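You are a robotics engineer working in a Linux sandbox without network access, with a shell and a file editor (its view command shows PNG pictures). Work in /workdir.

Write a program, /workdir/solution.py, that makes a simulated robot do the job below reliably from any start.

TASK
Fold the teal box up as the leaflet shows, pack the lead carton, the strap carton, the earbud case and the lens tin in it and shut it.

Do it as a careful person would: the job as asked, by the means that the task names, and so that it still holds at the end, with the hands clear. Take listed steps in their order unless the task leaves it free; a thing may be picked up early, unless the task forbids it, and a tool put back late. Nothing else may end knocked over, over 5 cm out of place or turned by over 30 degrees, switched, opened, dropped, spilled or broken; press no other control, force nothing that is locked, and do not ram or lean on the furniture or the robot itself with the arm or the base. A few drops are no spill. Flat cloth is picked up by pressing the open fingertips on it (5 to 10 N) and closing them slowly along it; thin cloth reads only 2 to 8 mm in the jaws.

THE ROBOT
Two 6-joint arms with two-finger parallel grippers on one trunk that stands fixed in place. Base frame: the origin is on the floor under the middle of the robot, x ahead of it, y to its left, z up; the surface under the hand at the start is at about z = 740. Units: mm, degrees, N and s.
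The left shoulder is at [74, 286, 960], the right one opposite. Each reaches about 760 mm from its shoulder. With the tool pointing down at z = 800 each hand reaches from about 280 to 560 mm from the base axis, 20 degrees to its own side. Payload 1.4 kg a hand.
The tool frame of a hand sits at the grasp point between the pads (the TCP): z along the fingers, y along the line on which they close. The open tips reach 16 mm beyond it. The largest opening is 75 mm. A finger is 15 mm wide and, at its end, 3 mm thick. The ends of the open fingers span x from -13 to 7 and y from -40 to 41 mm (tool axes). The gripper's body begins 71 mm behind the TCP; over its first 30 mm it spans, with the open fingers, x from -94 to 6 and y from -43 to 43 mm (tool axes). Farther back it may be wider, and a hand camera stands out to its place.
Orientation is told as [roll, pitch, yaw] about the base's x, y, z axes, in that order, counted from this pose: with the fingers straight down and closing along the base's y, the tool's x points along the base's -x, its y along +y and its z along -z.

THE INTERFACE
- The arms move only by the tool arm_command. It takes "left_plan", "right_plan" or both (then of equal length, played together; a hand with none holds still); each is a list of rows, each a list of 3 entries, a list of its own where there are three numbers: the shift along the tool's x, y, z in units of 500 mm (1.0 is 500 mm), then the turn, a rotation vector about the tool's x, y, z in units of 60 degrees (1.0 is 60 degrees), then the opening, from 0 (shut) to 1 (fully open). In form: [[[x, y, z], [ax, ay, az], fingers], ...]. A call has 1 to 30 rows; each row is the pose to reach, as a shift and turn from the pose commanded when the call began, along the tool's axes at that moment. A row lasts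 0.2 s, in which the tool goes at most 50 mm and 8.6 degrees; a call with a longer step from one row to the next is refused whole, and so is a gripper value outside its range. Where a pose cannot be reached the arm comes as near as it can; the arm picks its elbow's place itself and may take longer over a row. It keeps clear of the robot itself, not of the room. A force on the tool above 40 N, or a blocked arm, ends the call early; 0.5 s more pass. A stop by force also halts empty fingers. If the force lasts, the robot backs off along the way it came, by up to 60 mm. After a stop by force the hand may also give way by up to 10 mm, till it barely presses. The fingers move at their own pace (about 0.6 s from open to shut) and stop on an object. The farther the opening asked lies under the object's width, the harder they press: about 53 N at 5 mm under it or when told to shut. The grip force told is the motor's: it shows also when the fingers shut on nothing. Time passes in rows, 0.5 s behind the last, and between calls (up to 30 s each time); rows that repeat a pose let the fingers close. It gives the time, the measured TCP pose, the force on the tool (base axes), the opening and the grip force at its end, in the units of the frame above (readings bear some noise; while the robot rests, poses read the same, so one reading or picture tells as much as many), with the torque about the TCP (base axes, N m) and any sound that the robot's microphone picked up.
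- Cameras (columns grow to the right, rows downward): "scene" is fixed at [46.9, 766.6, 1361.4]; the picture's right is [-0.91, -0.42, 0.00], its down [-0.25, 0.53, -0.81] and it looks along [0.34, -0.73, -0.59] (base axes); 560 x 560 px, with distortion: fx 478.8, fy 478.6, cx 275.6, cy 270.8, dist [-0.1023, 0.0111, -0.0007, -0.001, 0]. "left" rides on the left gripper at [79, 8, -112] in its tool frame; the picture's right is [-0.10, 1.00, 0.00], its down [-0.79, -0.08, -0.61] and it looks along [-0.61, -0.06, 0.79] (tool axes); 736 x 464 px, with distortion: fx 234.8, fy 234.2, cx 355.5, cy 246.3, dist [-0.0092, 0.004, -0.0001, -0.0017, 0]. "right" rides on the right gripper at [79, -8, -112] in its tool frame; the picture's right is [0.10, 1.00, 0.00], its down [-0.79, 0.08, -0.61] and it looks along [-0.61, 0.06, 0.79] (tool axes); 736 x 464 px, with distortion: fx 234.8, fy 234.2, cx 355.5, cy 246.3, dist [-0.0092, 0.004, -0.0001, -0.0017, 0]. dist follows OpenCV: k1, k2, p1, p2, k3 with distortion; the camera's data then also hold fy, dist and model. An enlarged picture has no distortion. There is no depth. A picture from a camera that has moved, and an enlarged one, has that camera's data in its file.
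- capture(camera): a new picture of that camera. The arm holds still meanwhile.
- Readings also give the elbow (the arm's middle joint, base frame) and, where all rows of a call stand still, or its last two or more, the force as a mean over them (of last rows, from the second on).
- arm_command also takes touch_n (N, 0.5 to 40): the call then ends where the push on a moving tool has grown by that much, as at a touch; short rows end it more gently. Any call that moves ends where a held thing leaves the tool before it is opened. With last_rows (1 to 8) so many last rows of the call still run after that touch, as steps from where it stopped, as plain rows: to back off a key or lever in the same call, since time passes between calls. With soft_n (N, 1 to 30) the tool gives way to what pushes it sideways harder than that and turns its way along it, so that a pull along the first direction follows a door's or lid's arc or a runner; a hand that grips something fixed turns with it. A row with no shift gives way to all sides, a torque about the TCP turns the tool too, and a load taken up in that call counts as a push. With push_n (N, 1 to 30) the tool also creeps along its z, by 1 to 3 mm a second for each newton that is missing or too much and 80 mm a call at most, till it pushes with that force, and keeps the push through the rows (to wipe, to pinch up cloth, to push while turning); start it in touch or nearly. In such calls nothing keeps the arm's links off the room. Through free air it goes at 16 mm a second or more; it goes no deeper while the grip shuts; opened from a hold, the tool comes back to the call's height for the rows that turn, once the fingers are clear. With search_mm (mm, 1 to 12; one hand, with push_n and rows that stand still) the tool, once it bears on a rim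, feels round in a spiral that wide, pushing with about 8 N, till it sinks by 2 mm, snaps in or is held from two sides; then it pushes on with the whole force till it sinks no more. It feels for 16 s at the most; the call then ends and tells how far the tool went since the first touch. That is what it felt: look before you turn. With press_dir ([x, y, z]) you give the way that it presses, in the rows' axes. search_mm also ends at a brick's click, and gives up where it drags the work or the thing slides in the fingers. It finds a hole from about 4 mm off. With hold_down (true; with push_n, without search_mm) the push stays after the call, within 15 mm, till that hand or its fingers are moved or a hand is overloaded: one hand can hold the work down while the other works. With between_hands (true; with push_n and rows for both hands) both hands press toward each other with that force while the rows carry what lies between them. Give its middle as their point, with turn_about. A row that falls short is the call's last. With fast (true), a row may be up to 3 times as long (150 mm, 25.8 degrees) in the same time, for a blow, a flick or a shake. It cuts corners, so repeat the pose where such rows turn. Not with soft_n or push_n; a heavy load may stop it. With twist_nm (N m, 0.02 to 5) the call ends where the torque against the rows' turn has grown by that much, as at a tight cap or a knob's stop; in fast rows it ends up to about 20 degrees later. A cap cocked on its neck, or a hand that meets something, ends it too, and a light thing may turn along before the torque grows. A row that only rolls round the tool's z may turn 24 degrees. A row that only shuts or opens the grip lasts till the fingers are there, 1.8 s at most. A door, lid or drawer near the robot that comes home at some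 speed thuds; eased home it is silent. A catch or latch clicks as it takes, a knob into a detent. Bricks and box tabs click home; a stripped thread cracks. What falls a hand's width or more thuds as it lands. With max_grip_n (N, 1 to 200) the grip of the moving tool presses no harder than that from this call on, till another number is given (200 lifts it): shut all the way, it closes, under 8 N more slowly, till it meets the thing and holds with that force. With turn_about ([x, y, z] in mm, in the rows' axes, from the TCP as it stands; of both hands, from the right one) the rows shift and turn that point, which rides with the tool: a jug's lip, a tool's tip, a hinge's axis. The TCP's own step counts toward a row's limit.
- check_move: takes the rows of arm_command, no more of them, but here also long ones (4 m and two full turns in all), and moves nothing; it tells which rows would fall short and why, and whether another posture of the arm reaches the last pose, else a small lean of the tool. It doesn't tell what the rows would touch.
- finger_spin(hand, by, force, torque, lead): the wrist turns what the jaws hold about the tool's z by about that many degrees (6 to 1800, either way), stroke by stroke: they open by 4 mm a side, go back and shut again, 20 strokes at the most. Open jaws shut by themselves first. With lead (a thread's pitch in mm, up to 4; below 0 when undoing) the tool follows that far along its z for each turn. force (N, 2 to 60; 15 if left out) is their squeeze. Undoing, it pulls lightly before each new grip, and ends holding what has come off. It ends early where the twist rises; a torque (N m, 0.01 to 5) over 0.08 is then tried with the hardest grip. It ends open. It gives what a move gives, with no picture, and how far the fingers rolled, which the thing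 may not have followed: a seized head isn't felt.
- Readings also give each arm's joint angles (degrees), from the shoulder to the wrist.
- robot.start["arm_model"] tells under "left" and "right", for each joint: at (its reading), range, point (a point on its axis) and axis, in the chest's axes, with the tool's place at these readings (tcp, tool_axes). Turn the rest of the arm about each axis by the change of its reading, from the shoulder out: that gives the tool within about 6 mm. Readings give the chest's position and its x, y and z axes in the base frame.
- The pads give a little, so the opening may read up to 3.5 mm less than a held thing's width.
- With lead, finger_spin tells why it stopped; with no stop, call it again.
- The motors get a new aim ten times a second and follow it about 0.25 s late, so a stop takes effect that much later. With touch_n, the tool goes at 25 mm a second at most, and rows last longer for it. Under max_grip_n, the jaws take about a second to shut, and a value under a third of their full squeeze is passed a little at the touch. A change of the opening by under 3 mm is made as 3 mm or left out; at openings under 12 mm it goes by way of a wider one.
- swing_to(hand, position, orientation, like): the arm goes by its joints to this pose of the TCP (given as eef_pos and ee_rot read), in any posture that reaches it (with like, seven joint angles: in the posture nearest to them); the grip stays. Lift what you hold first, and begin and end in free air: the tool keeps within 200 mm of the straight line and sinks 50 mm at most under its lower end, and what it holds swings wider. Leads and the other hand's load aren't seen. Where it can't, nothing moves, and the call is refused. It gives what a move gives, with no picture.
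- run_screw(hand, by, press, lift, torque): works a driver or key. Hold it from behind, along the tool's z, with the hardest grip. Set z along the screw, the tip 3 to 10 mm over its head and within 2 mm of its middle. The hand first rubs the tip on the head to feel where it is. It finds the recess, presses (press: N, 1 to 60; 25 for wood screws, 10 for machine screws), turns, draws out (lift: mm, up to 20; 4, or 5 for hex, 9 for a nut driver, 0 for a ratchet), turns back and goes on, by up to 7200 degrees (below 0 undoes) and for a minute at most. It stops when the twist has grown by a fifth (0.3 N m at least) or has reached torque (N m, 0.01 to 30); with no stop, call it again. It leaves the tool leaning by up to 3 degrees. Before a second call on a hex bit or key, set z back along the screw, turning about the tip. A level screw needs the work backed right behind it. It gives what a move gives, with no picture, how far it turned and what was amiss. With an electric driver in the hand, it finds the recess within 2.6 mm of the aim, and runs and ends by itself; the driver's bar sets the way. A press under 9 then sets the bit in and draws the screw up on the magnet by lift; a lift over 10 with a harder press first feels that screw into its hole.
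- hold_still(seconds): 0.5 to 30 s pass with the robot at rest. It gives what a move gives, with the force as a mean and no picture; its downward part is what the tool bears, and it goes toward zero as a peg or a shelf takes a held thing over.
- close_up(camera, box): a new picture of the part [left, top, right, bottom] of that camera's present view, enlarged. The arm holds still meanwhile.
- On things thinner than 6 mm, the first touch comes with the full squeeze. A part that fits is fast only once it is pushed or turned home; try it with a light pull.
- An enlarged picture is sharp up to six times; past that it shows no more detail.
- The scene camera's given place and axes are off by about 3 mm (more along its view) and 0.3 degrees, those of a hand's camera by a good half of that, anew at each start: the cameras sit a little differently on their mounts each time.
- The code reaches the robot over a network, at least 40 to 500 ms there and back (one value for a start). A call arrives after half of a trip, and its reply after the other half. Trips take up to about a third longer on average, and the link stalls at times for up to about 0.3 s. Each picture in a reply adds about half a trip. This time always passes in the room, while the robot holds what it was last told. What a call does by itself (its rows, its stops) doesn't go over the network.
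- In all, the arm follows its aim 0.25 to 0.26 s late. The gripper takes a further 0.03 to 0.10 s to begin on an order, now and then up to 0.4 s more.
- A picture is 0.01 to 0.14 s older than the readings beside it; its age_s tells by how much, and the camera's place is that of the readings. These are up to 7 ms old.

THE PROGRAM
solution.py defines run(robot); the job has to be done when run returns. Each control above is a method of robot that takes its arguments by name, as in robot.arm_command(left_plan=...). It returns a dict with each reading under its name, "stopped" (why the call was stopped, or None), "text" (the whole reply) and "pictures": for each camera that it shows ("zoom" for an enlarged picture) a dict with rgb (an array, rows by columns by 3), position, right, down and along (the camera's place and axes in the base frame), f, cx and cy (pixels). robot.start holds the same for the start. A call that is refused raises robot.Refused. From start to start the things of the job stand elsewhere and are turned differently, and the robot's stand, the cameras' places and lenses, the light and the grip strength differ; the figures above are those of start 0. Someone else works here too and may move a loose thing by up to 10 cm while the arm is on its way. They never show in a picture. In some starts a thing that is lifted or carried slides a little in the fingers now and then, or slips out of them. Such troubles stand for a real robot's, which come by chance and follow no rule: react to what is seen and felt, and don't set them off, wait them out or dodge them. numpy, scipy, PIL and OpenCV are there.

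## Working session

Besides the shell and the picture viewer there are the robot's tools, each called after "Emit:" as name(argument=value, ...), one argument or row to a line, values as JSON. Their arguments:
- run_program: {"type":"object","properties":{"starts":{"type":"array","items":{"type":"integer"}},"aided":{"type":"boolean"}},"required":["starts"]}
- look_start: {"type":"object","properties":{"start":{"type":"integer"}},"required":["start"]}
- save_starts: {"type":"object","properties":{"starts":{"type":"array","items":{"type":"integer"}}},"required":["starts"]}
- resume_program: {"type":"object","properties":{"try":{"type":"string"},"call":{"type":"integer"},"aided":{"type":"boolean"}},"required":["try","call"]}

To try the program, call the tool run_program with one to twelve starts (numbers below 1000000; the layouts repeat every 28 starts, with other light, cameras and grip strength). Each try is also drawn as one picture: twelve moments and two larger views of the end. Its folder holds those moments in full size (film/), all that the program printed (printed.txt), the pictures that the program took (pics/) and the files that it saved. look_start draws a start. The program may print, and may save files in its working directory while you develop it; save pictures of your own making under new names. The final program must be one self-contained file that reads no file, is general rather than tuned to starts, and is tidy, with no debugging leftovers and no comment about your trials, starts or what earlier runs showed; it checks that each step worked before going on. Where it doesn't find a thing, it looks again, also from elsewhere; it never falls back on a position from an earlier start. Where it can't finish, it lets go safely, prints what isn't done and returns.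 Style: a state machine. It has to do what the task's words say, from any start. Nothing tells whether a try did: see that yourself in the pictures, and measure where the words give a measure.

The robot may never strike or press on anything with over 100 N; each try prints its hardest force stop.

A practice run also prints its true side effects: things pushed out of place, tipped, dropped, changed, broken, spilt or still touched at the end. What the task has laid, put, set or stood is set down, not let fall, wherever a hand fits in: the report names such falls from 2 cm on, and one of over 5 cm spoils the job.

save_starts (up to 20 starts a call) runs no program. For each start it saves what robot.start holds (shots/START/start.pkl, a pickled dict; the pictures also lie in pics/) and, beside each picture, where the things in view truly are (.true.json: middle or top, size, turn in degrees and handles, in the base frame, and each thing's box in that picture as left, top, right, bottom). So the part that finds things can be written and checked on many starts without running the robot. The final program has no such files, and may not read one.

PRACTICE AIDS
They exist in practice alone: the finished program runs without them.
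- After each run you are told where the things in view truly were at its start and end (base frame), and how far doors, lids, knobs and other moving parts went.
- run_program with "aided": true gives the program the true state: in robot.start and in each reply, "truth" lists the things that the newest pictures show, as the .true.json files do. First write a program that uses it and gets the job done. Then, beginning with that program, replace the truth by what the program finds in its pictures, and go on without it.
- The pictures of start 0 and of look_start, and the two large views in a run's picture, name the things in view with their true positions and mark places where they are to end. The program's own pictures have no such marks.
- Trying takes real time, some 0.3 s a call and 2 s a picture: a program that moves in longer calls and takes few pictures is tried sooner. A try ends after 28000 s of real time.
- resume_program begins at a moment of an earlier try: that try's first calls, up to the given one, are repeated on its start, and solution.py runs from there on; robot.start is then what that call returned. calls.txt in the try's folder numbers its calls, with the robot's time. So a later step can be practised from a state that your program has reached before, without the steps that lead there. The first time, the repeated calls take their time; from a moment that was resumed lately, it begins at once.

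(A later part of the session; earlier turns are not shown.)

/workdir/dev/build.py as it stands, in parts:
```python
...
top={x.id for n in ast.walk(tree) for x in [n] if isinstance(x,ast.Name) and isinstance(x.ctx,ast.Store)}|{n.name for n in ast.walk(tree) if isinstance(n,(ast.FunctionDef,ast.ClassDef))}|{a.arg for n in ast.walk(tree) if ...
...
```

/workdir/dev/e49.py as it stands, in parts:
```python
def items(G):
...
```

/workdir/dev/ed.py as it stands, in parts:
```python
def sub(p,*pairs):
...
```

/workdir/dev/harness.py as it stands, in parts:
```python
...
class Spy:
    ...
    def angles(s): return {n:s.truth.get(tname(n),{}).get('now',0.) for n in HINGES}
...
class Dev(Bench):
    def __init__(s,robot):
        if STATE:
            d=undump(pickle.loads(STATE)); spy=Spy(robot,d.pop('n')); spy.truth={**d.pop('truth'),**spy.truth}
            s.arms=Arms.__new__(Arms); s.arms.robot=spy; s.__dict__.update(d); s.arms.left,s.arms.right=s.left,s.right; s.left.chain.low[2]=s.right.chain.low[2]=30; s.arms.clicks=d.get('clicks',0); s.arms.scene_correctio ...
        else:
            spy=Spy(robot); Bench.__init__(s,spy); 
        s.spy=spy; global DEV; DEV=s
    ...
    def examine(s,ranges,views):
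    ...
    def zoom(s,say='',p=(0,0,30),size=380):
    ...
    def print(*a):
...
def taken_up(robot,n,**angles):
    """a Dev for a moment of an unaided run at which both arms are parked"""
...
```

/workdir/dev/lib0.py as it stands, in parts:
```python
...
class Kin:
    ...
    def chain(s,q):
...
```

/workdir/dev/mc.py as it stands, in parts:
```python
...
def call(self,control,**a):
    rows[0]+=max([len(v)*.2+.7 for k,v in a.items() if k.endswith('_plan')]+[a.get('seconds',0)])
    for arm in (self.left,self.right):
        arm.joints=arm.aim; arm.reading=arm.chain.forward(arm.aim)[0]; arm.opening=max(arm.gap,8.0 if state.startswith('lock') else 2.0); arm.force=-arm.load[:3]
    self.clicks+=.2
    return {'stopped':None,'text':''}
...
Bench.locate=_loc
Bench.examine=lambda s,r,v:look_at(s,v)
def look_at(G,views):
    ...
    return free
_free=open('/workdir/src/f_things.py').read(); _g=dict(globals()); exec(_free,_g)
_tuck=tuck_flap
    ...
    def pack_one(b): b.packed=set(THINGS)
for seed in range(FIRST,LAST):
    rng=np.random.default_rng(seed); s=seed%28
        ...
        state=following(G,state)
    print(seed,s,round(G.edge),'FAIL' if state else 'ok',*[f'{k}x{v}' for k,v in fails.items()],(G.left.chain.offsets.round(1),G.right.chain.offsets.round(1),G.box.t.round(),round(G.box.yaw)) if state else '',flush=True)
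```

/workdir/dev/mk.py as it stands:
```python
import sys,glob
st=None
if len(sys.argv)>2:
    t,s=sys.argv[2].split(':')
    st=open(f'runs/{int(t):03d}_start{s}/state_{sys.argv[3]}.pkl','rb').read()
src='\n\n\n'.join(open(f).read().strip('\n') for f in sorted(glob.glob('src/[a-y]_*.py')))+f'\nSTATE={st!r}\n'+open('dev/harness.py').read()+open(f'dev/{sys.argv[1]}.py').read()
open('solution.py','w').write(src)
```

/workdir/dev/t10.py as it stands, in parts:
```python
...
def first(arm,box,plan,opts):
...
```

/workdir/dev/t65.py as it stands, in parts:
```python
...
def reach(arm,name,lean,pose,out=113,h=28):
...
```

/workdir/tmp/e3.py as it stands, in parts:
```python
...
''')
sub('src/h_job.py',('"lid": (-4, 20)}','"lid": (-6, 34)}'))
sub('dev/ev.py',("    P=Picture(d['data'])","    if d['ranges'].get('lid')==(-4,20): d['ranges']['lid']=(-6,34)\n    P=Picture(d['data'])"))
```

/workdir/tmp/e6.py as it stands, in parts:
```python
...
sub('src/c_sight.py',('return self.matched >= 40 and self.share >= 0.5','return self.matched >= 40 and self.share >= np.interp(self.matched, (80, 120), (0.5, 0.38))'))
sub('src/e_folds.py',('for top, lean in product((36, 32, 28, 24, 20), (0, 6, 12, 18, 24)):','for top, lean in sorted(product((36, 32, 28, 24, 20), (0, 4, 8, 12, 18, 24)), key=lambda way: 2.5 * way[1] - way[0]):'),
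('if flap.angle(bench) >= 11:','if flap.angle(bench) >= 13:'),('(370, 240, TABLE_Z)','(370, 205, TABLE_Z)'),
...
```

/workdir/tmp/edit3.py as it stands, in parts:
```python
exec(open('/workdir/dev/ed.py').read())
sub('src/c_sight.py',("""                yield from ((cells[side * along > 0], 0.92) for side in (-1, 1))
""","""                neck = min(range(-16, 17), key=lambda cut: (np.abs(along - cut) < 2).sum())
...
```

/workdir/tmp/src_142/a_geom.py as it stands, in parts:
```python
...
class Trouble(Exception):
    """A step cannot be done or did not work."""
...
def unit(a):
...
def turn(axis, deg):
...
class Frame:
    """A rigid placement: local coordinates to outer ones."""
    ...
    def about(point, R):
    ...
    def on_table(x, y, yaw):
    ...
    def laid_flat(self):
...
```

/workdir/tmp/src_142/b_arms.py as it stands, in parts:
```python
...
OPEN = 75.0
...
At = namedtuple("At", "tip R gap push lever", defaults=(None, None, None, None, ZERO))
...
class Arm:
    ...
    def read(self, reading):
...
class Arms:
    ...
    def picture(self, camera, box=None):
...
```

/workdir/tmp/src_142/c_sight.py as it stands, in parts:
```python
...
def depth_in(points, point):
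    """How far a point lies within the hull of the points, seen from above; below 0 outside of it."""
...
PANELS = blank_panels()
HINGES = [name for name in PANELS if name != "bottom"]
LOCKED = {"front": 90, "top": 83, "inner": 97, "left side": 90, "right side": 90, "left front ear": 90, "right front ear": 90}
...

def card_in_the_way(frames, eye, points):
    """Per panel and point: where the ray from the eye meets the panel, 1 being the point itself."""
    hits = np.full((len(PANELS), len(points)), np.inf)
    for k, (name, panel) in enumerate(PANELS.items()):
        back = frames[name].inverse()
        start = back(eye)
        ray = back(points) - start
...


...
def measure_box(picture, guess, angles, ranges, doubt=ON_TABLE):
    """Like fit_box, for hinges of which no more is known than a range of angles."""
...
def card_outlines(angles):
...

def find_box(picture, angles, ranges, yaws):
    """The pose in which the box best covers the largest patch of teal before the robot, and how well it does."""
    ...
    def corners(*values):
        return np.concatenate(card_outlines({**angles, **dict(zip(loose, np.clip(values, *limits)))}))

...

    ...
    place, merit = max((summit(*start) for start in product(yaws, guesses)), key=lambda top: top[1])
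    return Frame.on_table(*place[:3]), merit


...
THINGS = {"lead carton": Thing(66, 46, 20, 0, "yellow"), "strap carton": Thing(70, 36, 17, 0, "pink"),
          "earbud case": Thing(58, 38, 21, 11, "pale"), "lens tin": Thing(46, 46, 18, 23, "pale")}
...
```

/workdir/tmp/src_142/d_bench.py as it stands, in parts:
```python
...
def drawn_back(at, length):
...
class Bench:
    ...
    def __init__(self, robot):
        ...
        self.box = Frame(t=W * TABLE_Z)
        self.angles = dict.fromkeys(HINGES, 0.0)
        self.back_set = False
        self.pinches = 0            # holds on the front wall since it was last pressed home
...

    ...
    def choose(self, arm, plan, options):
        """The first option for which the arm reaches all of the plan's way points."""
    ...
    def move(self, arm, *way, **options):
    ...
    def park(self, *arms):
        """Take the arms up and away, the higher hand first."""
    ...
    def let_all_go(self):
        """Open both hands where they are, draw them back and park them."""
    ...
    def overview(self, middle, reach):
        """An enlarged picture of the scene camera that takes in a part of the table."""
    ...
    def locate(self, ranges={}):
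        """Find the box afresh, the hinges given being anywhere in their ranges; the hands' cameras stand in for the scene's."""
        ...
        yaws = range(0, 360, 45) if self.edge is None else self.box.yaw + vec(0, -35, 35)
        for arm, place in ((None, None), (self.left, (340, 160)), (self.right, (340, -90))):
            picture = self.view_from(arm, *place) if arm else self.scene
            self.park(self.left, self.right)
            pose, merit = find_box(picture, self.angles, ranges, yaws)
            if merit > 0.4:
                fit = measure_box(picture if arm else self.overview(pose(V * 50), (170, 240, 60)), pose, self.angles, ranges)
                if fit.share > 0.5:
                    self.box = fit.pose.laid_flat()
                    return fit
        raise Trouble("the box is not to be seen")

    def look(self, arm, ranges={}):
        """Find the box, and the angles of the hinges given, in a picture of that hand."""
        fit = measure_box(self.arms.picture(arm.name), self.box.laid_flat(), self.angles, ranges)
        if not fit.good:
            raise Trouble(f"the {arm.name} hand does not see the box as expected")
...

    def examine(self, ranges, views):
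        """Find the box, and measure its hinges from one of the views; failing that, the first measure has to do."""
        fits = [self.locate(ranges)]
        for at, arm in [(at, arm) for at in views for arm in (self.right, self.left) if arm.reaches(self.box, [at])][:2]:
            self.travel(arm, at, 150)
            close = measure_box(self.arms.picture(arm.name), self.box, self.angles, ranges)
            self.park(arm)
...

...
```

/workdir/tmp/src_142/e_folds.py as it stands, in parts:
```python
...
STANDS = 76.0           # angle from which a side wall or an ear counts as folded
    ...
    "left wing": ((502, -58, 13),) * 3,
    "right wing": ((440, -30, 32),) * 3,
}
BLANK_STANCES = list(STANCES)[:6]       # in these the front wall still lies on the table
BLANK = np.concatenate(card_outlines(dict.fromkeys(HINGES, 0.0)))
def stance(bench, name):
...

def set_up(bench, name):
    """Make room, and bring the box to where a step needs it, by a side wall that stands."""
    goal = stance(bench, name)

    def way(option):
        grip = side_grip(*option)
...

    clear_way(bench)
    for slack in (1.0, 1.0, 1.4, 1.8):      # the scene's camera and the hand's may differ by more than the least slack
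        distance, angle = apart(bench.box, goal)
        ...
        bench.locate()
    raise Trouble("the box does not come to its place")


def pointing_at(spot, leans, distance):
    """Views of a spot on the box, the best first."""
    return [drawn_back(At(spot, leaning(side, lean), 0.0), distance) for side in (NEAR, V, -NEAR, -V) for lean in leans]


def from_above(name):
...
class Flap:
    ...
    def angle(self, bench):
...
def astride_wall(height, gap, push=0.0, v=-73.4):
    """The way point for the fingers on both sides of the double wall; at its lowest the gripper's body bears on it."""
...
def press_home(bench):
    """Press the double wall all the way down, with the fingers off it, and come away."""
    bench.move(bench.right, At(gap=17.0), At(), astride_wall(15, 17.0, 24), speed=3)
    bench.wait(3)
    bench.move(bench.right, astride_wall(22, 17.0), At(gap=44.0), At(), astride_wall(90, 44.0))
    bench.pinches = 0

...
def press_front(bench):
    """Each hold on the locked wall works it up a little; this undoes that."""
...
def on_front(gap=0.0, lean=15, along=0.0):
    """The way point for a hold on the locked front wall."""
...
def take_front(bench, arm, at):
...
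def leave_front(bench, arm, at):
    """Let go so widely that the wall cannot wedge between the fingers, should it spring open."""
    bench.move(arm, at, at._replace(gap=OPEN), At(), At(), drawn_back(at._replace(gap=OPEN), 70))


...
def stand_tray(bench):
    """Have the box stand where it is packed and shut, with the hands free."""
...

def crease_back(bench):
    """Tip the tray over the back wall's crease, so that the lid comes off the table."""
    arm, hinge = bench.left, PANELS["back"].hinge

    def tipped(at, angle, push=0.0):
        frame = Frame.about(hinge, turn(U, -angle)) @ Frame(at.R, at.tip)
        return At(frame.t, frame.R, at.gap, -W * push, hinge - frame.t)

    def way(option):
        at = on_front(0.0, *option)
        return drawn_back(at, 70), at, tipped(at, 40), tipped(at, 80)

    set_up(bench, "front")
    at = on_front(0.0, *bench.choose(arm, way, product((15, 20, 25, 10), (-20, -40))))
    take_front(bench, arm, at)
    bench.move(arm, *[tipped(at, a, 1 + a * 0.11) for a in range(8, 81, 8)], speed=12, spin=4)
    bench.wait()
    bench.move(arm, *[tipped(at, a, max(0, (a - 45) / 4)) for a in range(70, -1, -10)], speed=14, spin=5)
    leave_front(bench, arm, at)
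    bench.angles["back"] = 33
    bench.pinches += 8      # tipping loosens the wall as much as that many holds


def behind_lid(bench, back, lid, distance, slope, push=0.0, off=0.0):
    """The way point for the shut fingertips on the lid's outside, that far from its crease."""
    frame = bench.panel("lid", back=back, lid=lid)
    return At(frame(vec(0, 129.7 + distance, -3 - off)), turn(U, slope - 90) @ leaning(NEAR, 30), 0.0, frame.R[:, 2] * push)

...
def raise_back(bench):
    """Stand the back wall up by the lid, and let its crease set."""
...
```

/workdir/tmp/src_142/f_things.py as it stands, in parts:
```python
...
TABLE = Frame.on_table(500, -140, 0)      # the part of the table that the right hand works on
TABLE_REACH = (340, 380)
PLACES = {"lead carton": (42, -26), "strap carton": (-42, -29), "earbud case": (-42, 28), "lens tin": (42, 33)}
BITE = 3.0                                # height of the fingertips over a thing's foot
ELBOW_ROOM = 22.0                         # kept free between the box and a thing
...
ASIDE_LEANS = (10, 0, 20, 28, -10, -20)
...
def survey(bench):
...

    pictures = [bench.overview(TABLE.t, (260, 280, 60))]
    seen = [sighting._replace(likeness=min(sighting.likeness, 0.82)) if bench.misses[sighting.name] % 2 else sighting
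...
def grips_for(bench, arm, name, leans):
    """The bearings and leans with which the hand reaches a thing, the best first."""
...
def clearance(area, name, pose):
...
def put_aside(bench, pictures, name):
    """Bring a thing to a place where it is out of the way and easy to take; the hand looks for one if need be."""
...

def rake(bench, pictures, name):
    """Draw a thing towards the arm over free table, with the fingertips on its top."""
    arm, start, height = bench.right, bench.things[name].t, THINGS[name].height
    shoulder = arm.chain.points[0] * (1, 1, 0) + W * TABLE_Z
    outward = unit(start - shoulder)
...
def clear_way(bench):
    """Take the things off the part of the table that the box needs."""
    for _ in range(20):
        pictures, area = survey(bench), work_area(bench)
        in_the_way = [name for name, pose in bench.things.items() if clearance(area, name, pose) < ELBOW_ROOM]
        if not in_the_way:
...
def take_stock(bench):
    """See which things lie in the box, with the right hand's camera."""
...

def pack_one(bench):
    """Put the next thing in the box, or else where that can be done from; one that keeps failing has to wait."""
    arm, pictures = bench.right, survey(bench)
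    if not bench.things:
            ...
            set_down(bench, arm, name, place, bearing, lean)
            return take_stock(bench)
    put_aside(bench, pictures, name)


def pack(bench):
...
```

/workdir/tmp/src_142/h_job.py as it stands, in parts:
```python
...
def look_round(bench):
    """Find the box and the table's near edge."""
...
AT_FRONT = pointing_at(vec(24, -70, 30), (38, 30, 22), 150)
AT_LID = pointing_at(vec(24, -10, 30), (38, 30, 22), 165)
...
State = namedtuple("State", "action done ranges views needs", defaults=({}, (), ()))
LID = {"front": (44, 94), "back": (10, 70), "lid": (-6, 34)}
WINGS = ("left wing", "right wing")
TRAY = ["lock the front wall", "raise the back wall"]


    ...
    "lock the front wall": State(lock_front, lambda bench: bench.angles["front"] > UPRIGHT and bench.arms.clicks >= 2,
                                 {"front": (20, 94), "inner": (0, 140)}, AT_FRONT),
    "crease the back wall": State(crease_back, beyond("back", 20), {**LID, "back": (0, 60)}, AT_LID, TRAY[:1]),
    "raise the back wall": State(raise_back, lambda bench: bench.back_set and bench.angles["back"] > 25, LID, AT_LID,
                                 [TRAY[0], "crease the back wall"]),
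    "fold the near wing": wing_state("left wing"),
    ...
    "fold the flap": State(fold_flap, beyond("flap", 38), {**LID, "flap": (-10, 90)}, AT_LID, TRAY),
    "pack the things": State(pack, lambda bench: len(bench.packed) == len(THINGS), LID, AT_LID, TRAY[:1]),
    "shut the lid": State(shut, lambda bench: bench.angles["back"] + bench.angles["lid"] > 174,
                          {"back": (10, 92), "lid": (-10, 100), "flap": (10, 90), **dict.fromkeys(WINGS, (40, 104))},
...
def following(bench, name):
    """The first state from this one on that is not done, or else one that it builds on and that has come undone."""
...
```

```bash
cd /workdir && cat > tmp/ed1.py <<'EOF'
exec(open('/workdir/dev/ed.py').read())
sub('src/c_sight.py',
('''def card_in_the_way(''','''def tipping(angle):
    """How the box lies when it has tipped over the back wall's crease by that angle."""
    return Frame.about(PANELS["back"].hinge, turn(U, -angle))


def card_in_the_way('''),
('def find_box(picture, angles, ranges, yaws):','def find_box(picture, angles, ranges, yaws, tilt=0.0):'),
('''        return np.concatenate(card_outlines({**angles, **dict(zip(loose, np.clip(values, *limits)))}))''',
 '''        return tipping(tilt)(np.concatenate(card_outlines({**angles, **dict(zip(loose, np.clip(values, *limits)))})))'''),
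('''    return Frame.on_table(*place[:3]), merit''','''    return Frame.on_table(*place[:3]) @ tipping(tilt), merit'''))
sub('src/d_bench.py',
('''        self.angles = dict.fromkeys(HINGES, 0.0)
''','''        self.tilt = 0.0             # angle by which the box has tipped out of that pose, onto its back wall
        self.angles = dict.fromkeys(HINGES, 0.0)
'''),
('''        for arm, place in ((None, None), (self.left, (340, 160)), (self.right, (340, -90))):
''','''        tilts = (0.0, self.angles["back"]) if self.angles["back"] > 20 else (0.0,)
        for arm, place in ((None, None), (self.left, (340, 160)), (self.right, (340, -90))):
'''),
('''            pose, merit = find_box(picture, self.angles, ranges, yaws)
            if merit > 0.4:
                fit = measure_box(picture if arm else self.overview(pose(V * 50), (170, 240, 60)), pose, self.angles, ranges)
                if fit.share > 0.5:
                    self.box = fit.pose.laid_flat()
                    return fit
''','''            for tilt in tilts:
                pose, merit = find_box(picture, self.angles, {} if tilt else ranges, yaws, tilt)
                if merit > 0.4:
                    view = picture if arm else self.overview(pose(V * 50), (170, 240, 60))
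                    fit = measure_box(view, pose, self.angles, ranges)
                    if fit.share > 0.5:
                        self.box, self.tilt = (fit.pose @ tipping(-tilt)).laid_flat(), tilt
                        return fit
'''),
('''        fit = measure_box(self.arms.picture(arm.name), self.box.laid_flat(), self.angles, ranges)
''','''        fit = measure_box(self.arms.picture(arm.name), self.box.laid_flat() @ tipping(self.tilt), self.angles, ranges)
'''),
('''        self.box = fit.pose
        self.angles.update''','''        self.box = fit.pose @ tipping(-self.tilt)
        self.angles.update'''),
('''        fits = [self.locate(ranges)]
''','''        fits = [self.locate(ranges)]
        if self.tilt:
            return
'''))
sub('src/e_folds.py',
('''    "right wing": ((440, -30, 32),) * 3,
''','''    "right wing": ((440, -30, 32),) * 3,
    "aside": ((400, 135, 5), (420, 135, 5), (450, 135, 5)),
'''),
('''def set_up(bench, name):
    """Make room, and bring the box to where a step needs it, by a side wall that stands."""
    goal = stance(bench, name)

    def way''','''def bring(bench, goal):
    """Bring the box to a pose, by a side wall that stands."""
    def way'''),
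('''    clear_way(bench)
    for slack in''','''    for slack in'''),
('''    raise Trouble("the box does not come to its place")
''','''    raise Trouble("the box does not come to its place")


def set_up(bench, name):
    """Make room, and bring the box to where a step needs it."""
    clear_way(bench)
    bring(bench, stance(bench, name))
'''),
('''    """Press the double wall all the way down, with the fingers off it, and come away."""
''','''    """Press the double wall all the way down, and come away; fingers that opened while they bore on it would drag it."""
'''),
('''    bench.move(bench.right, astride_wall(22, 17.0), At(gap=44.0), At(), astride_wall(90, 44.0))
''','''    for at in (astride_wall(24, 17.0), At(gap=52.0), astride_wall(90, 52.0)):
        bench.move(bench.right, at, At(), speed=12)
'''),
('''def crease_back(bench):
    """Tip the tray over the back wall's crease, so that the lid comes off the table."""
    arm, hinge = bench.left, PANELS["back"].hinge

    def tipped(at, angle, push=0.0):
        frame = Frame.about(hinge, turn(U, -angle)) @ Frame(at.R, at.tip)
        return At(frame.t, frame.R, at.gap, -W * push, hinge - frame.t)

''','''def tipped(at, angle, push=0.0):
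    """A way point on the box, as the box tips over the back wall's crease."""
    frame = tipping(angle) @ Frame(at.R, at.tip)
    return At(frame.t, frame.R, at.gap, -W * push, PANELS["back"].hinge - frame.t)


def set_upright(bench):
    """Lower a box that has tipped onto its back wall, by its front wall."""
    def way(option):
        at = on_front(0.0, *option)
        return drawn_back(tipped(at, bench.tilt), 70), tipped(at, bench.tilt), at, drawn_back(at, 70)

    arm = bench.left
    at = on_front(0.0, *bench.choose(arm, way, product((15, 20, 25, 10, 30), (-20, -40, -60))))
    take_front(bench, arm, tipped(at, bench.tilt))
    bench.move(arm, *[tipped(at, angle) for angle in np.linspace(bench.tilt, 0, 6)], speed=10, spin=4)
    leave_front(bench, arm, at)
    bench.tilt = 0.0


def crease_back(bench):
    """Tip the tray over the back wall's crease, so that the lid comes off the table."""
'''),
('''        return drawn_back(at, 70), at, tipped(at, 40), tipped(at, 80)

''','''        return drawn_back(at, 70), at, tipped(at, 40), tipped(at, 80)

    arm = bench.left
'''),
('''    bench.move(arm, at, at._replace(gap=OPEN), At(), At(), drawn_back(at._replace(gap=OPEN), 70))
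''','''    bench.move(arm, at, at._replace(gap=OPEN), At())
    bench.move(arm, drawn_back(at._replace(gap=OPEN), 70))
'''))
sub('src/f_things.py',
('''def rake(bench, pictures, name):
    """Draw a thing towards the arm over free table, with the fingertips on its top."""
    arm, start, height = bench.right, bench.things[name].t, THINGS[name].height
''','''def screens(bench, box, name):
    """Whether the tray, in that pose, would stand under the hand as it reaches out flat to rake a thing."""
    spot, floor = bench.things[name].t, box(card_outlines(bench.angles)[0])
    outward = unit((spot - bench.right.chain.points[0]) * (1, 1, 0))
    hand = [spot - outward * back + np.cross(W, outward) * side for back in range(40, 241, 40) for side in (-50, 0, 50, 100)]
    return max(depth_in(floor, point) for point in hand) > 20


def rake(bench, pictures, name):
    """Draw a thing towards the arm over free table, with the fingertips on its top; walls in the way are moved first."""
    if max(bench.angles["left side"], bench.angles["right side"]) > STANDS - 6 and screens(bench, bench.box, name):
        return bring(bench, stance(bench, "aside"))
    arm, start, height = bench.right, bench.things[name].t, THINGS[name].height
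'''),
('''    """Take the things off the part of the table that the box needs."""
''','''    """Take the things off the part of the table that the box needs, and fetch those that it will put out of reach."""
    def cut_off(name):
        return screens(bench, stance(bench, "lid"), name) and not grips_for(bench, bench.right, name, ASIDE_LEANS)

'''),
('''if clearance(area, name, pose) < ELBOW_ROOM]''','''if clearance(area, name, pose) < ELBOW_ROOM or cut_off(name)]'''),
('''        pack_one(bench)
    raise''','''        pack_one(bench)
        stand_tray(bench)
    raise'''))
sub('src/h_job.py',
('''TRAY = ["lock the front wall", "raise the back wall"]
''','''FRONT = ["have the box upright", "lock the front wall"]
TRAY = FRONT + ["raise the back wall"]
'''),
('''{"front": (20, 94), "inner": (0, 140)}, AT_FRONT),
''','''{"front": (20, 94), "inner": (0, 140)}, AT_FRONT, FRONT[:1]),
    "have the box upright": State(set_upright, lambda bench: not bench.tilt, LID, AT_LID),
'''),
('''AT_LID, TRAY[:1]),
    "raise''','''AT_LID, FRONT),
    "raise'''),
('''[TRAY[0], "crease the back wall"]''','''FRONT + ["crease the back wall"]'''),
('''LID, AT_LID, TRAY[:1]),
    "shut''','''LID, AT_LID, FRONT),
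    "shut'''))
EOF
python3 tmp/ed1.py && python3 dev/build.py tmp/try.py && grep -n "TRAY\|FRONT" src/h_job.py && cat src/g_shut.py && sed -n '/^class Frame/,/^def between/p' src/a_geom.py
```

```text
undefined set()
2378 lines; longest 130 ; over 130: 0
15:AT_FRONT = pointing_at(vec(24, -70, 30), (38, 30, 22), 150)
24:FRONT = ["have the box upright", "lock the front wall"]
25:TRAY = FRONT + ["raise the back wall"]
43:    return State(lambda bench: fold_wing(bench, name), beyond(name, STANDS), {**LID, name: (-10, 110)}, AT_LID, TRAY)
55:    "fold the front wall": State(raise_front, beyond("front", 27), {"front": (0, 70), "inner": (-10, 70)}, AT_FRONT),
57:                                 {"front": (20, 94), "inner": (0, 140)}, AT_FRONT, FRONT[:1]),
59:    "crease the back wall": State(crease_back, beyond("back", 20), {**LID, "back": (0, 60)}, AT_LID, FRONT),
61:                                 FRONT + ["crease the back wall"]),
64:    "fold the flap": State(fold_flap, beyond("flap", 38), {**LID, "flap": (-10, 90)}, AT_LID, TRAY),
65:    "pack the things": State(pack, lambda bench: len(bench.packed) == len(THINGS), LID, AT_LID, FRONT),
68:                          AT_BOX, TRAY + ["fold the near wing", "fold the far wing", "fold the flap"]),


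# ----------------------------------------------------------------- shutting

POKING = turn(U, 62) @ leaning(NEAR, 15)      # the right hand, pointing at the front wall from outside
OUTLOOK = At(vec(0, -135, 100), POKING, 0.0, ZERO)
READY = 66.0                                  # the lid's angle at which its flap is pushed in over the front wall
SPREAD = 72.0


def saddle(bench, lid, push, brace=0.0, off=2.0):
    """The way point for the open left hand, with one fingertip on the lid and one behind the back wall."""
    frame = bench.panel("lid", back=90, lid=lid)
    top = frame(V * (129.7 + 50))
    slope = np.degrees(np.arcsin((79 + off - top[1]) / SPREAD))
    at = finger(top, turn(U, slope - 90) @ leaning(NEAR, 30), -V, SPREAD, frame.R[:, 2] * push - V * brace)
    return at._replace(lever=at.lever * (push - brace) / (push + brace))


def on_flap(bench, lid, flap, push=0.0, off=0.0):
    """The way point for the right hand's shut fingertips on the outside of the flap."""
    return At(bench.panel("flap", back=88, lid=lid, flap=flap)(vec(0, 272.6 + 28, -2 - off)), POKING, 0.0, V * push)


def stop_front(bench):
    """Set the right hand's fingertips against the front wall, to keep the box from sliding."""
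    bench.move(bench.right, At(vec(0, -104, 34)))
    bench.arms.settle(bench.right)
    bench.move(bench.right, At(vec(0, -81, 32)), speed=4)


def swing_lid_over(bench):
    """The left hand brings the lid over the box; returns the lid's angle that it was told."""
    arm, stop = bench.left, bench.right
    go_behind_lid(bench, 66)
    bench.travel(stop, OUTLOOK)
    bench.look(stop)
    stop_front(bench)
    back, lid = bench.angles["back"], bench.angles["lid"]
    way, counter = [], []
    for b, l, distance, slope, push in ((0, 0, 66, 22, 0), (60, 14, 60, 25, 1.5), (75, 18, 55, 28, 2.5), (90, 25, 52, 32, 2.5)):
        b, l = max(b, back), max(l, lid)
        at = behind_lid(bench, b, l, distance, slope, push)
        way.append(at._replace(push=at.push - W * 0.2 * push))
        counter.append(At(push=V * push * sin(b + l)))
    bench.arms.move(bench.box, {arm: way, stop: counter}, speed=6)
    at = saddle(bench, max(25, lid), 2.5, off=16)
    bench.move(arm, *[finger(at.tip + at.lever, at.R, -V, SPREAD * share, at.push) for share in (0.25, 0.5, 0.75, 1)], speed=5)
    stops = [(max(l, lid), *rest) for l, *rest in ((40, 2.5, 0, 12), (50, 2.2, 0, 7), (58, 1.8, 0.5, 2))]
    bench.arms.move(bench.box, {arm: [saddle(bench, *stop) for stop in stops],
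                                stop: [At(push=V * push * cos(l)) for l, push, *_ in stops]}, speed=4)
    bench.angles.update(back=88, lid=READY - 3)
    return stops[-1][0]


def set_lid(bench, told):
    """Raise or lower the lid till its flap hangs just over the front wall; returns the angle told for that."""
    for _ in range(7):
        bench.move(bench.right, At(vec(0, -114, 45), push=ZERO), OUTLOOK)
        bench.look(bench.right, {"lid": (36, 86), "flap": (42, 74)})
        miss = READY - bench.angles["lid"]
        if abs(miss) < 4.5:
            return told
        told += np.clip(0.7 * miss, -5, 7)
        stop_front(bench)
        bench.move(bench.left, saddle(bench, told, 1.8, 0.5), speed=3)
        bench.angles["lid"] += 0.7 * miss
    raise Trouble("the lid does not come to the right height")


def tuck_flap(bench, told):
    """Push the flap in over the front wall while the lid comes down; returns whether it is inside."""
    arm, holder = bench.right, bench.left
    lid, flap = bench.angles["lid"], bench.angles["flap"]
    stops = ((lid, flap, 0), (lid + 0.5, 72, 1.5), (lid + 1, 88, 3), (max(lid + 1, 68), 104, 4.5), (73, 104, 4.5), (78, 102, 4.5))
    bench.move(arm, At(vec(0, -112, 105)), on_flap(bench, lid, flap, off=10))
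    bench.arms.settle(arm)
    bench.arms.move(bench.box, {
        holder: [saddle(bench, l + told - lid, 1.8 + 0.3 * max(l - 68, 0), 0.5 + 0.7 * push) for l, _, push in stops],
        arm: [on_flap(bench, *stop) for stop in stops]}, speed=3)
    bench.arms.move(bench.box, {holder: [saddle(bench, 80 + told - lid, 4, 1)],
                                arm: [At(bench.tip(arm) + vec(0, -30, 25), push=ZERO)]}, speed=6)
    bench.move(arm, OUTLOOK)
    bench.angles.update(lid=80, flap=80)
    bench.look(arm, {"lid": (66, 98), "flap": (30, 100)})
    return bench.angles["flap"] > 74


def shut(bench):
    """Shut the lid with its flap inside the front wall, and press it home."""
    arm = bench.left
    if bench.angles["back"] + bench.angles["lid"] > 160:
        bench.hold(arm, vec(0, -10, 48), 8)
        return bench.wait()
    stand_tray(bench)
    told = swing_lid_over(bench)
    for _ in range(4):
        told = set_lid(bench, told)
        if tuck_flap(bench, told):
            break
        stop_front(bench)
        bench.move(arm, saddle(bench, told, 1.8, 0.5), speed=3)
        bench.angles.update(lid=READY, flap=58)
    else:
        raise Trouble("the flap does not go in")
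    bench.move(arm, saddle(bench, 85 + told - READY, 8, 1), saddle(bench, 90 + told - READY, 14, 1), speed=4)
    bench.wait()
    bench.move(arm, At(push=ZERO), At(bench.tip(arm) + vec(0, 40, 50)))
    bench.rise(arm, 200)
    bench.angles.update(back=88, lid=93, flap=84)
    bench.wait(3)
class Frame:
    """A rigid placement: local coordinates to outer ones."""

    def __init__(self, R=np.eye(3), t=ZERO):
        self.R, self.t = np.array(R, float), np.array(t, float)

    def __call__(self, points):
        return np.asarray(points, float) @ self.R.T + self.t

    def __matmul__(self, other):
        return Frame(self.R @ other.R, self(other.t))

    def inverse(self):
        return Frame(self.R.T, -self.R.T @ self.t)

    @staticmethod
    def about(point, R):
        return Frame(R, point - R @ point)

    @staticmethod
    def on_table(x, y, yaw):
        return Frame(turn(W, yaw), (x, y, TABLE_Z))

    @property
    def yaw(self):
        return heading(self.R[:, 0])

    def laid_flat(self):
        return Frame.on_table(*self.t[:2], self.yaw)


WORLD = Frame()


def apart(a, b):
    """Distance and angle between two frames."""
    return np.linalg.norm(b.t - a.t), np.linalg.norm(to_rotvec(b.R @ a.R.T))


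def between(a, b, share):
```

```bash
cd /workdir && cat > tmp/ed2.py <<'EOF'
exec(open('/workdir/dev/ed.py').read())
sub('src/f_things.py',
('''        return bring(bench, stance(bench, "aside"))
''','''        bring(bench, stance(bench, "aside"))
        pictures = [bench.overview(TABLE.t, TABLE_VIEW)]
'''),
('''    pictures = [bench.overview(TABLE.t, (260, 280, 60))]''','''    pictures = [bench.overview(TABLE.t, TABLE_VIEW)]'''),
('''TABLE_REACH = (340, 380)
''','''TABLE_REACH, TABLE_VIEW = (340, 380), (260, 280, 60)
'''),
('''        pack_one(bench)
        stand_tray(bench)
''','''        pack_one(bench)
'''),
('''            return take_stock(bench)
    put_aside(bench, pictures, name)
''','''            return take_stock(bench)
    put_aside(bench, pictures, name)
    stand_tray(bench)
'''))
sub('dev/harness.py',("s.__dict__.setdefault('pinches',0);","s.__dict__.setdefault('pinches',0); s.__dict__.setdefault('tilt',0.);"))
EOF
python3 tmp/ed2.py && cat > dev/e69.py <<'EOF'
def run(robot):
    global SHOWN
    G=taken_up(robot,548,**LOCKED,back=31.)
    SHOWN=['front','top','inner','back','lid']
    G.examine(LID,AT_LID)
    Z=((0,-30,50),300)
    for k in range(3):
        press_front(G); G.zoom('whole',*Z)
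    G.park(G.right)
    def topple():
        arm=G.left; at=on_front(0.0,20,-40); b=G.angles['back']
        take_front(G,arm,at); G.move(arm,*[tipped(at,a) for a in np.linspace(0,b,6)],speed=10,spin=4); leave_front(G,arm,tipped(at,b)); G.park(arm)
        G.zoom('toppled',*Z)
        G.examine(LID,AT_LID); print('tilt',G.tilt,following(G,'raise the back wall'))
        if G.tilt:
            set_upright(G); G.park(G.left); G.zoom('upright',*Z); G.examine(LID,AT_LID); print('tilt',G.tilt,following(G,'have the box upright'))
    topple()
    G.pinches=9
    raise_back(G); G.park(G.left,G.right); G.examine(LID,AT_LID)
    topple()
    bring(G,stance(G,'aside')); G.zoom('aside',*Z)
    stand_tray(G); G.zoom('back',*Z)
EOF
python3 dev/mk.py e69 142:141 0
```

```text
(no output)
```

Emit:
resume_program(
  try="142_start141",
  call=548,
  aided=true,
)

```text
start 141: the program ran to its end; ended at 2005 s after 190 calls; force stops 0; side effects: none; picture: runs/145_start141/film.png
truly, at the start (base frame, mm): teal box middle [479.0, 168.0, 742.0], turned 34.0 degrees; lead carton middle [446.0, -254.0, 750.0], turned -37.0 degrees; teal box inside top [478.0, 170.0, 743.0], turned 34.0 degrees; strap carton middle [332.0, -99.0, 748.0], turned 152.0 degrees; earbud case middle [475.0, -332.0, 750.0], turned 178.0 degrees; lens tin middle [476.0, -134.0, 749.0], turned 157.0 degrees; teal box left side middle [376.0, 100.0, 742.0], turned to -0.0 degrees (shut 90.0, open 0.0); teal box left back ear middle [319.0, 185.0, 742.0], turned to -0.0 degrees (shut 90.0, open 0.0); teal box left front ear middle [434.0, 15.0, 742.0], turned to -0.0 degrees (shut 90.0, open 0.0); teal box left lid wing middle [271.0, 275.0, 741.0], turned to 0.0 degrees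 (shut 90.0, open 0.0); teal box back wall middle [421.0, 254.0, 742.0], turned to -0.1 degrees (shut 90.0, open 0.0); yellow lead middle [387.0, -485.0, 742.0]; teal box front wall middle [536.0, 82.0, 742.0], turned to 0.0 degrees (shut 90.0, open 0.0); teal box lid middle [366.0, 335.0, 741.0], turned to 0.1 degrees (shut 90.0, open 0.0); teal box wall top middle [553.0, 58.0, 742.0], turned to -0.0 degrees (shut 90.0, open 0.0); teal box inner wall middle [569.0, 33.0, 742.0], turned to 0.0 degrees (shut 90.0, open 0.0)
truly, at the end (base frame, mm): teal box middle [419.0, -37.0, 741.0], turned 0.0 degrees; lead carton middle [446.0, -254.0, 750.0], turned -37.0 degrees; teal box inside top [419.0, -35.0, 743.0], turned 0.0 degrees; strap carton middle [292.0, -240.0, 748.0], turned -179.0 degrees; earbud case middle [475.0, -332.0, 750.0], turned 178.0 degrees; lens tin middle [285.0, -304.0, 749.0], turned -113.0 degrees
truly, parts that move: teal box left side turns from 90 (shut) to 0 (open) degrees: -0 at the start, -0 to 89.2 on the way, 89.2 at the end; teal box left back ear turns from 90 (shut) to 0 (open) degrees: -0 at the start, -0 to 90.1 on the way, 87.8 at the end; teal box left front ear turns from 90 (shut) to 0 (open) degrees: -0 at the start, -0 to 90 on the way, 89.6 at the end; teal box left lid wing turns from 90 (shut) to 0 (open) degrees: 0 at the start, 0 to 0.2 on the way, 0.2 at the end; teal box back wall turns from 90 (shut) to 0 (open) degrees: -0.1 at the start, -0.1 to 90.5 on the way, 38.1 at the end; teal box front wall turns from 90 (shut) to 0 (open) degrees: 0 at the start, 0 to 90.5 on the way, 89.5 at the end; teal box lid turns from 90 (shut) to 0 (open) degrees: 0.1 at the start, -1.2 to 18.2 on the way, 4.9 at the end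; teal box wall top turns from 90 (shut) to 0 (open) degrees: -0 at the start, -0 to 87.9 on the way, 86.4 at the end
[553] S 0.92 [380  13] -6 err [-5. 12.] 0 front=88 back=32 lid=0 | off 
[556] V 276 0.88 front=88/90 back=30/33 lid=5/0? top=83/84 | off 
     ears
[567] whole front=90 top=86 inner=93 back=33 [378  15 741] -6.0 
[578] whole front=90 top=87 inner=93 back=33 [378  15 741] -6.0 
[589] whole front=90 top=86 inner=93 back=32 [378  15 741] -6.0 
[602] toppled  [377  25 781] -6.0 31
[605] S 0.84 [378  15] -6 err [-6.  4.] 0 front=89 back=30 lid=-1 | off 
tilt 30.00297811844568 have the box upright
[617] upright  [370  11 741] -5.0 
[619] S 0.83 [372  11] -5 err [-5. 14.] 0 front=90 back=31 lid=-1 | off 
[622] V 273 0.87 front=88/90 back=27/31 lid=7/-1? top=83/83 | off 
     ears
tilt 0.0 raise the back wall
     seen earb 0.98 lead 0.97 stra 0.96 lens 0.92
     seen earb 0.98 lead 0.97 stra 0.96 lens 0.92
[658] S 0.86 [419 -44] 0 err [-6. 11.] 0 front=89 back=44 lid=5 | off 
[661] V 271 0.80 front=88/90 back=40/43 lid=12/6 top=83/84 | off 
     ears
[673] toppled  [417 -27 789] 0.0 38
[676] S 0.83 [420 -42] 1 err [-4. -1.] 1 front=89 back=37 lid=7 | off 
tilt 39.651601234683206 have the box upright
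[688] upright  [416 -45 741] 0.0 
[690] S 0.90 [418 -46] 1 err [-5. 12.] 1 front=88 back=36 lid=8 | off 
[693] V 252 0.81 front=87/90 back=39/38 lid=3/5 top=83/81 | off 
     ears
tilt 0.0 fold the near wing
[708] S 0.78 [411 135] 4 err [-5. 12.] 0  | off 
[709] aside  [409 138 741] 4.0 
     sight 93.3 100.0 0.5 0.2 0.0
     sight 100.0 100.0 -1.5 1.0 -1.0
     sight 93.9 100.0 -0.5 1.0 -1.0
     sight 94.6 75.2 -1.8 1.8 1.0
     seen earb 0.98 lead 0.97 stra 0.96 lens 0.92
     seen earb 0.98 lead 0.97 stra 0.96 lens 0.92
[725] S 0.82 [421 -39] 1 err [-5. 12.] 1  | off 
[738] back  [419 -37 741] 0.0
```

```bash
cd /workdir && sed -i 's/arm.reading=arm.chain.forward(arm.aim)\[0\]/arm.reading=arm.chain.as_read(arm.aim)/' dev/mc.py && sed -i "s/^Bench.examine=lambda s,r,v:look_at(s,v)/Bench.examine=lambda s,r,v:look_at(s,v)\nBench.overview=lambda s,*a:(s.park(s.left,s.right),s.scene)[1]/; s/^for seed in range(FIRST,LAST):/for seed in (eval(os.environ['SEEDS']) if 'SEEDS' in os.environ else range(FIRST,LAST)):/; s/'FAIL' if state else 'ok',/'FAIL' if state else 'ok',[l for l in LOG if l.startswith('RAKE')],/" dev/mc.py && (SEEDS='[3,11,23,31,39,51,17,14,25]' timeout 280 python3 dev/mc.py 0 0 1.0 -t > tmp/mc1.txt 2>&1 &) ; SEEDS='[59,67,79,87,95,107,2,19,24]' timeout 280 python3 dev/mc.py 0 0 1.0 -t 2>&1 | cut -c1-400; sleep 5; cut -c1-400 tmp/mc1.txt
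```

```text
59 3 252 ok ['RAKE-lens0(29, -90, 0.0)[-204.  -49.]', 'RAKE-lens0(60, 0, 20.0)[-134.  -12.]'] 
67 11 298 ok ['RAKE-lead0(52, 0, 20.0)[-179.  -18.]'] 
79 23 276 ok ['RAKE-earb0(29, -90, 0.0)[-209.  -23.]', 'RAKE-earb0(60, 0, 20.0)[-119.  -16.]'] 
87 3 251 ok ['RAKE-lens0(29, -90, 0.0)[-204.  -49.]', 'RAKE-lens0(60, 0, 20.0)[-134.  -12.]'] 
95 11 296 ok ['RAKE-lead0(29, -90, 0.0)[-179.  -18.]'] 
107 23 284 ok ['RAKE-earb0(29, -90, 0.0)[-209.  -23.]', 'RAKE-earb0(60, 0, 20.0)[-119.  -16.]'] 
2 2 266 ok ['RAKE-lead0(29, -90, 0.0)[-168.  -65.]'] 
19 19 283 ok ['RAKE-stra0(52, 0, 20.0)[-149.   16.]', 'RAKE-earb0(52, 0, 20.0)[-135.  -65.]'] 
24 24 152 ok ['RAKE-earb0(60, 0, 20.0)[-94. -47.]'] 
3 3 252 ok ['RAKE-lens0(29, -90, 0.0)[-204.  -49.]'] 
11 11 293 ok ['RAKE-lead0(29, -90, 0.0)[-179.  -18.]'] 
23 23 276 ok ['RAKE-earb0(29, -90, 0.0)[-209.  -23.]', 'RAKE-earb0(60, 0, 20.0)[-119.  -16.]'] 
31 3 246 ok ['RAKE-lens0(29, -90, 0.0)[-204.  -49.]', 'RAKE-lens0(60, 0, 20.0)[-134.  -12.]'] 
39 11 291 ok ['RAKE-lead0(52, 0, 20.0)[-179.  -18.]'] 
51 23 280 ok ['RAKE-earb0(29, -90, 0.0)[-209.  -23.]', 'RAKE-earb0(60, 0, 20.0)[-119.  -16.]'] 
17 17 299 ok ['RAKE-lens0(52, 0, 20.0)[-161.  -36.]'] 
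14 14 340 ok ['RAKE-stra0(52, 0, 20.0)[-150.    3.]', 'RAKE-earb8(25, -90, 0.0)[-276.  -72.]', 'RAKE-earb0(52, 0, 20.0)[-160.  -42.]'] 
25 25 344 ok ['RAKE-stra0(29, -90, 0.0)[-235.  -48.]', 'RAKE-stra0(52, 0, 20.0)[-150.   -4.]', 'RAKE-lens0(29, -90, 0.0)[-179.   16.]'] 
```

```bash
cd /workdir && cat > dev/e70.py <<'EOF'
def run(robot):
    global note
    G=Dev(robot); real=note
    def note(*a):
        if a[0] in ('rake','picked'): real(*a)
    look_round(G); clear_way(G); G.locate()
    print({k:v.t[:2].round() for k,v in G.things.items()})
EOF
python3 dev/mk.py e70
```

```text
(no output)
```

Emit:
run_program(
  starts=[151,135],
  aided=true,
)

```text
start 151: the program crashed; ended at 186 s after 75 calls; force stops 0; side effects: none; picture: runs/146_start151/film.png
truly, at the start (base frame, mm): teal box middle [506.0, 214.0, 742.0], turned -18.0 degrees; lead carton middle [659.0, -133.0, 750.0], turned 50.0 degrees; teal box inside top [507.0, 216.0, 743.0], turned -18.0 degrees; strap carton middle [431.0, -84.0, 748.0], turned 88.0 degrees; earbud case middle [538.0, -169.0, 750.0], turned -142.0 degrees; lens tin middle [537.0, -90.0, 749.0], turned 98.0 degrees; teal box left front ear middle [357.0, 155.0, 742.0], turned to -0.0 degrees (shut 90.0, open 0.0); teal box left side middle [389.0, 253.0, 742.0], turned to -0.0 degrees (shut 90.0, open 0.0); teal box front wall middle [474.0, 116.0, 742.0], turned to 0.0 degrees (shut 90.0, open 0.0); teal box wall top middle [465.0, 88.0, 742.0], turned to -0.0 degrees (shut 90.0, open 0.0); teal box inner wall middle [455.0, 60.0, 742.0], turned to 0.0 degrees (shut 90.0, open 0.0); teal box left back ear middle [421.0, 350.0, 742.0], turned to -0.0 degrees (shut 90.0, open 0.0);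 teal box back wall middle [538.0, 312.0, 742.0], turned to -0.1 degrees (shut 90.0, open 0.0); yellow lead middle [437.0, -435.0, 742.0]; teal box right front ear middle [591.0, 78.0, 742.0], turned to -0.0 degrees (shut 90.0, open 0.0); teal box right side middle [623.0, 176.0, 742.0], turned to -0.0 degrees (shut 90.0, open 0.0)
truly, at the end (base frame, mm): teal box middle [506.0, 214.0, 742.0], turned -18.0 degrees; lead carton middle [659.0, -133.0, 750.0], turned 50.0 degrees; teal box inside top [507.0, 216.0, 743.0], turned -18.0 degrees; strap carton middle [323.0, -235.0, 748.0], turned 0.0 degrees; earbud case middle [618.0, -212.0, 750.0], turned -143.0 degrees; lens tin middle [537.0, -90.0, 749.0], turned 98.0 degrees; small yellow plug middle [557.0, -411.0, 744.0], turned -90.0 degrees; teal box inner wall middle [455.0, 60.0, 742.0], turned to 0.0 degrees (shut 90.0, open 0.0); teal box right front ear middle [591.0, 78.0, 742.0], turned to -0.0 degrees (shut 90.0, open 0.0); teal box wall top middle [465.0, 88.0, 742.0], turned to -0.0 degrees (shut 90.0, open 0.0); yellow lead middle [437.0, -435.0, 742.0]; large yellow plug middle [558.0, -459.0, 744.0], turned -90.0 degrees; teal box front wall middle [474.0, 116.0, 742.0], turned to 0.0 degrees (shut 90.0, open 0.0); pocket power bank middle [673.0, -465.0, 771.0], turned -90.0 degrees; small red plug middle [557.0, -521.0, 744.0], turned -90.0 degrees; teal box right side middle [623.0, 176.0, 742.0], turned to -0.0 degrees (shut 90.0, open 0.0)
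truly, parts that move: teal box left front ear turns from 90 (shut) to 0 (open) degrees: -0 at the start, -0 to -0 on the way, -0 at the end; teal box left side turns from 90 (shut) to 0 (open) degrees: -0 at the start, -0 to -0 on the way, -0 at the end; teal box front wall turns from 90 (shut) to 0 (open) degrees: 0 at the start, 0 to 0 on the way, 0 at the end; teal box wall top turns from 90 (shut) to 0 (open) degrees: -0 at the start, -0 to -0 on the way, -0 at the end; teal box inner wall turns from 90 (shut) to 0 (open) degrees: 0 at the start, 0 to 0 on the way, 0 at the end; teal box left back ear turns from 90 (shut) to 0 (open) degrees: -0 at the start, -0 to -0 on the way, -0 at the end; teal box back wall turns from 90 (shut) to 0 (open) degrees: -0.1 at the start, -0.1 to -0.1 on the way, -0.1 at the end; teal box right front ear turns from 90 (shut) to 0 (open) degrees: -0 at the start, -0 to -0 on the way, -0 at the end
[11] S 0.89 [507 217] -17 err [2. 3.] 1  | off 
[44] S 0.89 [507 216] -17 err [2. 2.] 1  | off 
[49] S 0.99 [506 214] -19 err [-2.  6.] -1  | off 
     picked 34.8 27.3
Traceback (most recent call last):
  File "solution.py", line 2556, in run
    look_round(G); clear_way(G); G.locate()
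                   ~~~~~~~~~^^^
  File "solution.py", line 2129, in clear_way
    put_aside(bench, pictures, min(in_the_way, key=lambda name: np.linalg.norm(bench.things[name].t - shoulder)))
    ~~~~~~~~~^^^^^^^^^^^^^^^^^^^^^^^^^^^^^^^^^^^^^^^^^^^^^^^^^^^^^^^^^^^^^^^^^^^^^^^^^^^^^^^^^^^^^^^^^^^^^^^^^^^^
  File "solution.py", line 2062, in put_aside
    pick_up(bench, arm, name, bearing, lean)
    ~~~~~~~^^^^^^^^^^^^^^^^^^^^^^^^^^^^^^^^^
  File "solution.py", line 1982, in pick_up
    sight(bench, arm, name)
    ~~~~~^^^^^^^^^^^^^^^^^^
  File "solution.py", line 1950, in sight
    raise Trouble(f"the {name} is no longer where it was")
<run_path>.Trouble: the earbud case is no longer where it was

start 135: the program ran to its end; ended at 174 s after 75 calls; force stops 0; side effects: none; picture: runs/146_start135/film.png
truly, at the start (base frame, mm): teal box middle [429.0, 115.0, 741.0], turned 12.0 degrees; lead carton middle [562.0, -315.0, 750.0], turned -177.0 degrees; teal box inside top [429.0, 117.0, 743.0], turned 12.0 degrees; strap carton middle [545.0, -232.0, 748.0], turned -99.0 degrees; earbud case middle [680.0, -118.0, 750.0], turned 106.0 degrees; lens tin middle [376.0, -247.0, 749.0], turned 146.0 degrees; teal box left side middle [308.0, 89.0, 741.0], turned to -0.0 degrees (shut 90.0, open 0.0); teal box left front ear middle [330.0, -11.0, 741.0], turned to -0.0 degrees (shut 90.0, open 0.0); teal box left back ear middle [287.0, 189.0, 741.0], turned to 0.0 degrees (shut 90.0, open 0.0); teal box front wall middle [451.0, 14.0, 741.0], turned to -0.0 degrees (shut 90.0, open 0.0); teal box back wall middle [407.0, 216.0, 741.0], turned to -0.0 degrees (shut 90.0, open 0.0); teal box left lid wing middle [276.0, 291.0, 741.0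], turned to 0.0 degrees (shut 90.0, open 0.0); teal box wall top middle [457.0, -15.0, 741.0], turned to -0.0 degrees (shut 90.0, open 0.0); teal box inner wall middle [463.0, -44.0, 741.0], turned to -0.0 degrees (shut 90.0, open 0.0); teal box lid middle [386.0, 312.0, 741.0], turned to -0.0 degrees (shut 90.0, open 0.0); teal box right side middle [549.0, 141.0, 741.0], turned to 0.0 degrees (shut 90.0, open 0.0)
truly, at the end (base frame, mm): teal box middle [429.0, 115.0, 741.0], turned 12.0 degrees; lead carton middle [562.0, -315.0, 750.0], turned -177.0 degrees; teal box inside top [429.0, 117.0, 743.0], turned 12.0 degrees; strap carton middle [545.0, -232.0, 748.0], turned -99.0 degrees; earbud case middle [343.0, -311.0, 750.0], turned 1.0 degrees; lens tin middle [376.0, -247.0, 749.0], turned 146.0 degrees
truly, parts that move: teal box left side turns from 90 (shut) to 0 (open) degrees: -0 at the start, -0 to -0 on the way, -0 at the end; teal box left front ear turns from 90 (shut) to 0 (open) degrees: -0 at the start, -0 to -0 on the way, -0 at the end; teal box left back ear turns from 90 (shut) to 0 (open) degrees: 0 at the start, 0 to 0 on the way, 0 at the end; teal box front wall turns from 90 (shut) to 0 (open) degrees: -0 at the start, -0 to -0 on the way, -0 at the end; teal box back wall turns from 90 (shut) to 0 (open) degrees: -0 at the start, -0 to -0 on the way, -0 at the end; teal box left lid wing turns from 90 (shut) to 0 (open) degrees: 0 at the start, 0 to 0 on the way, 0 at the end; teal box wall top turns from 90 (shut) to 0 (open) degrees: -0 at the start, -0 to -0 on the way, -0 at the end; teal box inner wall turns from 90 (shut) to 0 (open) degrees: -0 at the start, -0 to -0 on the way, -0 at the end
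[4] S 0.96 [435 116] 12 err [6. 1.] 0  | off 
[30] S 0.97 [435 116] 12 err [6. 1.] 0  | off 
[32] S 0.99 [430 105] 11 err [6. 2.] -1  | off 
     rake earbud case 0 [ 29. -90.   0.] [-194.1  -18.3    0. ]
     rake earbud case 0 [60.  0. 20.] [-119.4  -12.4    0. ]
     picked 37.4 28.6
[75] S 0.99 [430 105] 11 err [6. 2.] -1  | off 
{'earbud case': array([ 336., -316.]), 'lens tin': array([ 370., -253.]), 'lead carton': array([ 554., -327.]), 'strap carton': array([ 538., -244.])}
```

```bash
cd /workdir && cat > dev/e70.py <<'EOF'
def run(robot):
    global note
    G=Dev(robot); real=note
    def note(*a):
        if a[0] in ('rake','picked'): real(*a)
    look_round(G)
    for _ in range(3):
        try: clear_way(G); break
        except Trouble as t: print(t); G.let_all_go()
    G.locate()
    print({k:v.t[:2].round() for k,v in G.things.items()})
EOF
python3 dev/mk.py e70
```

```text
(no output)
```

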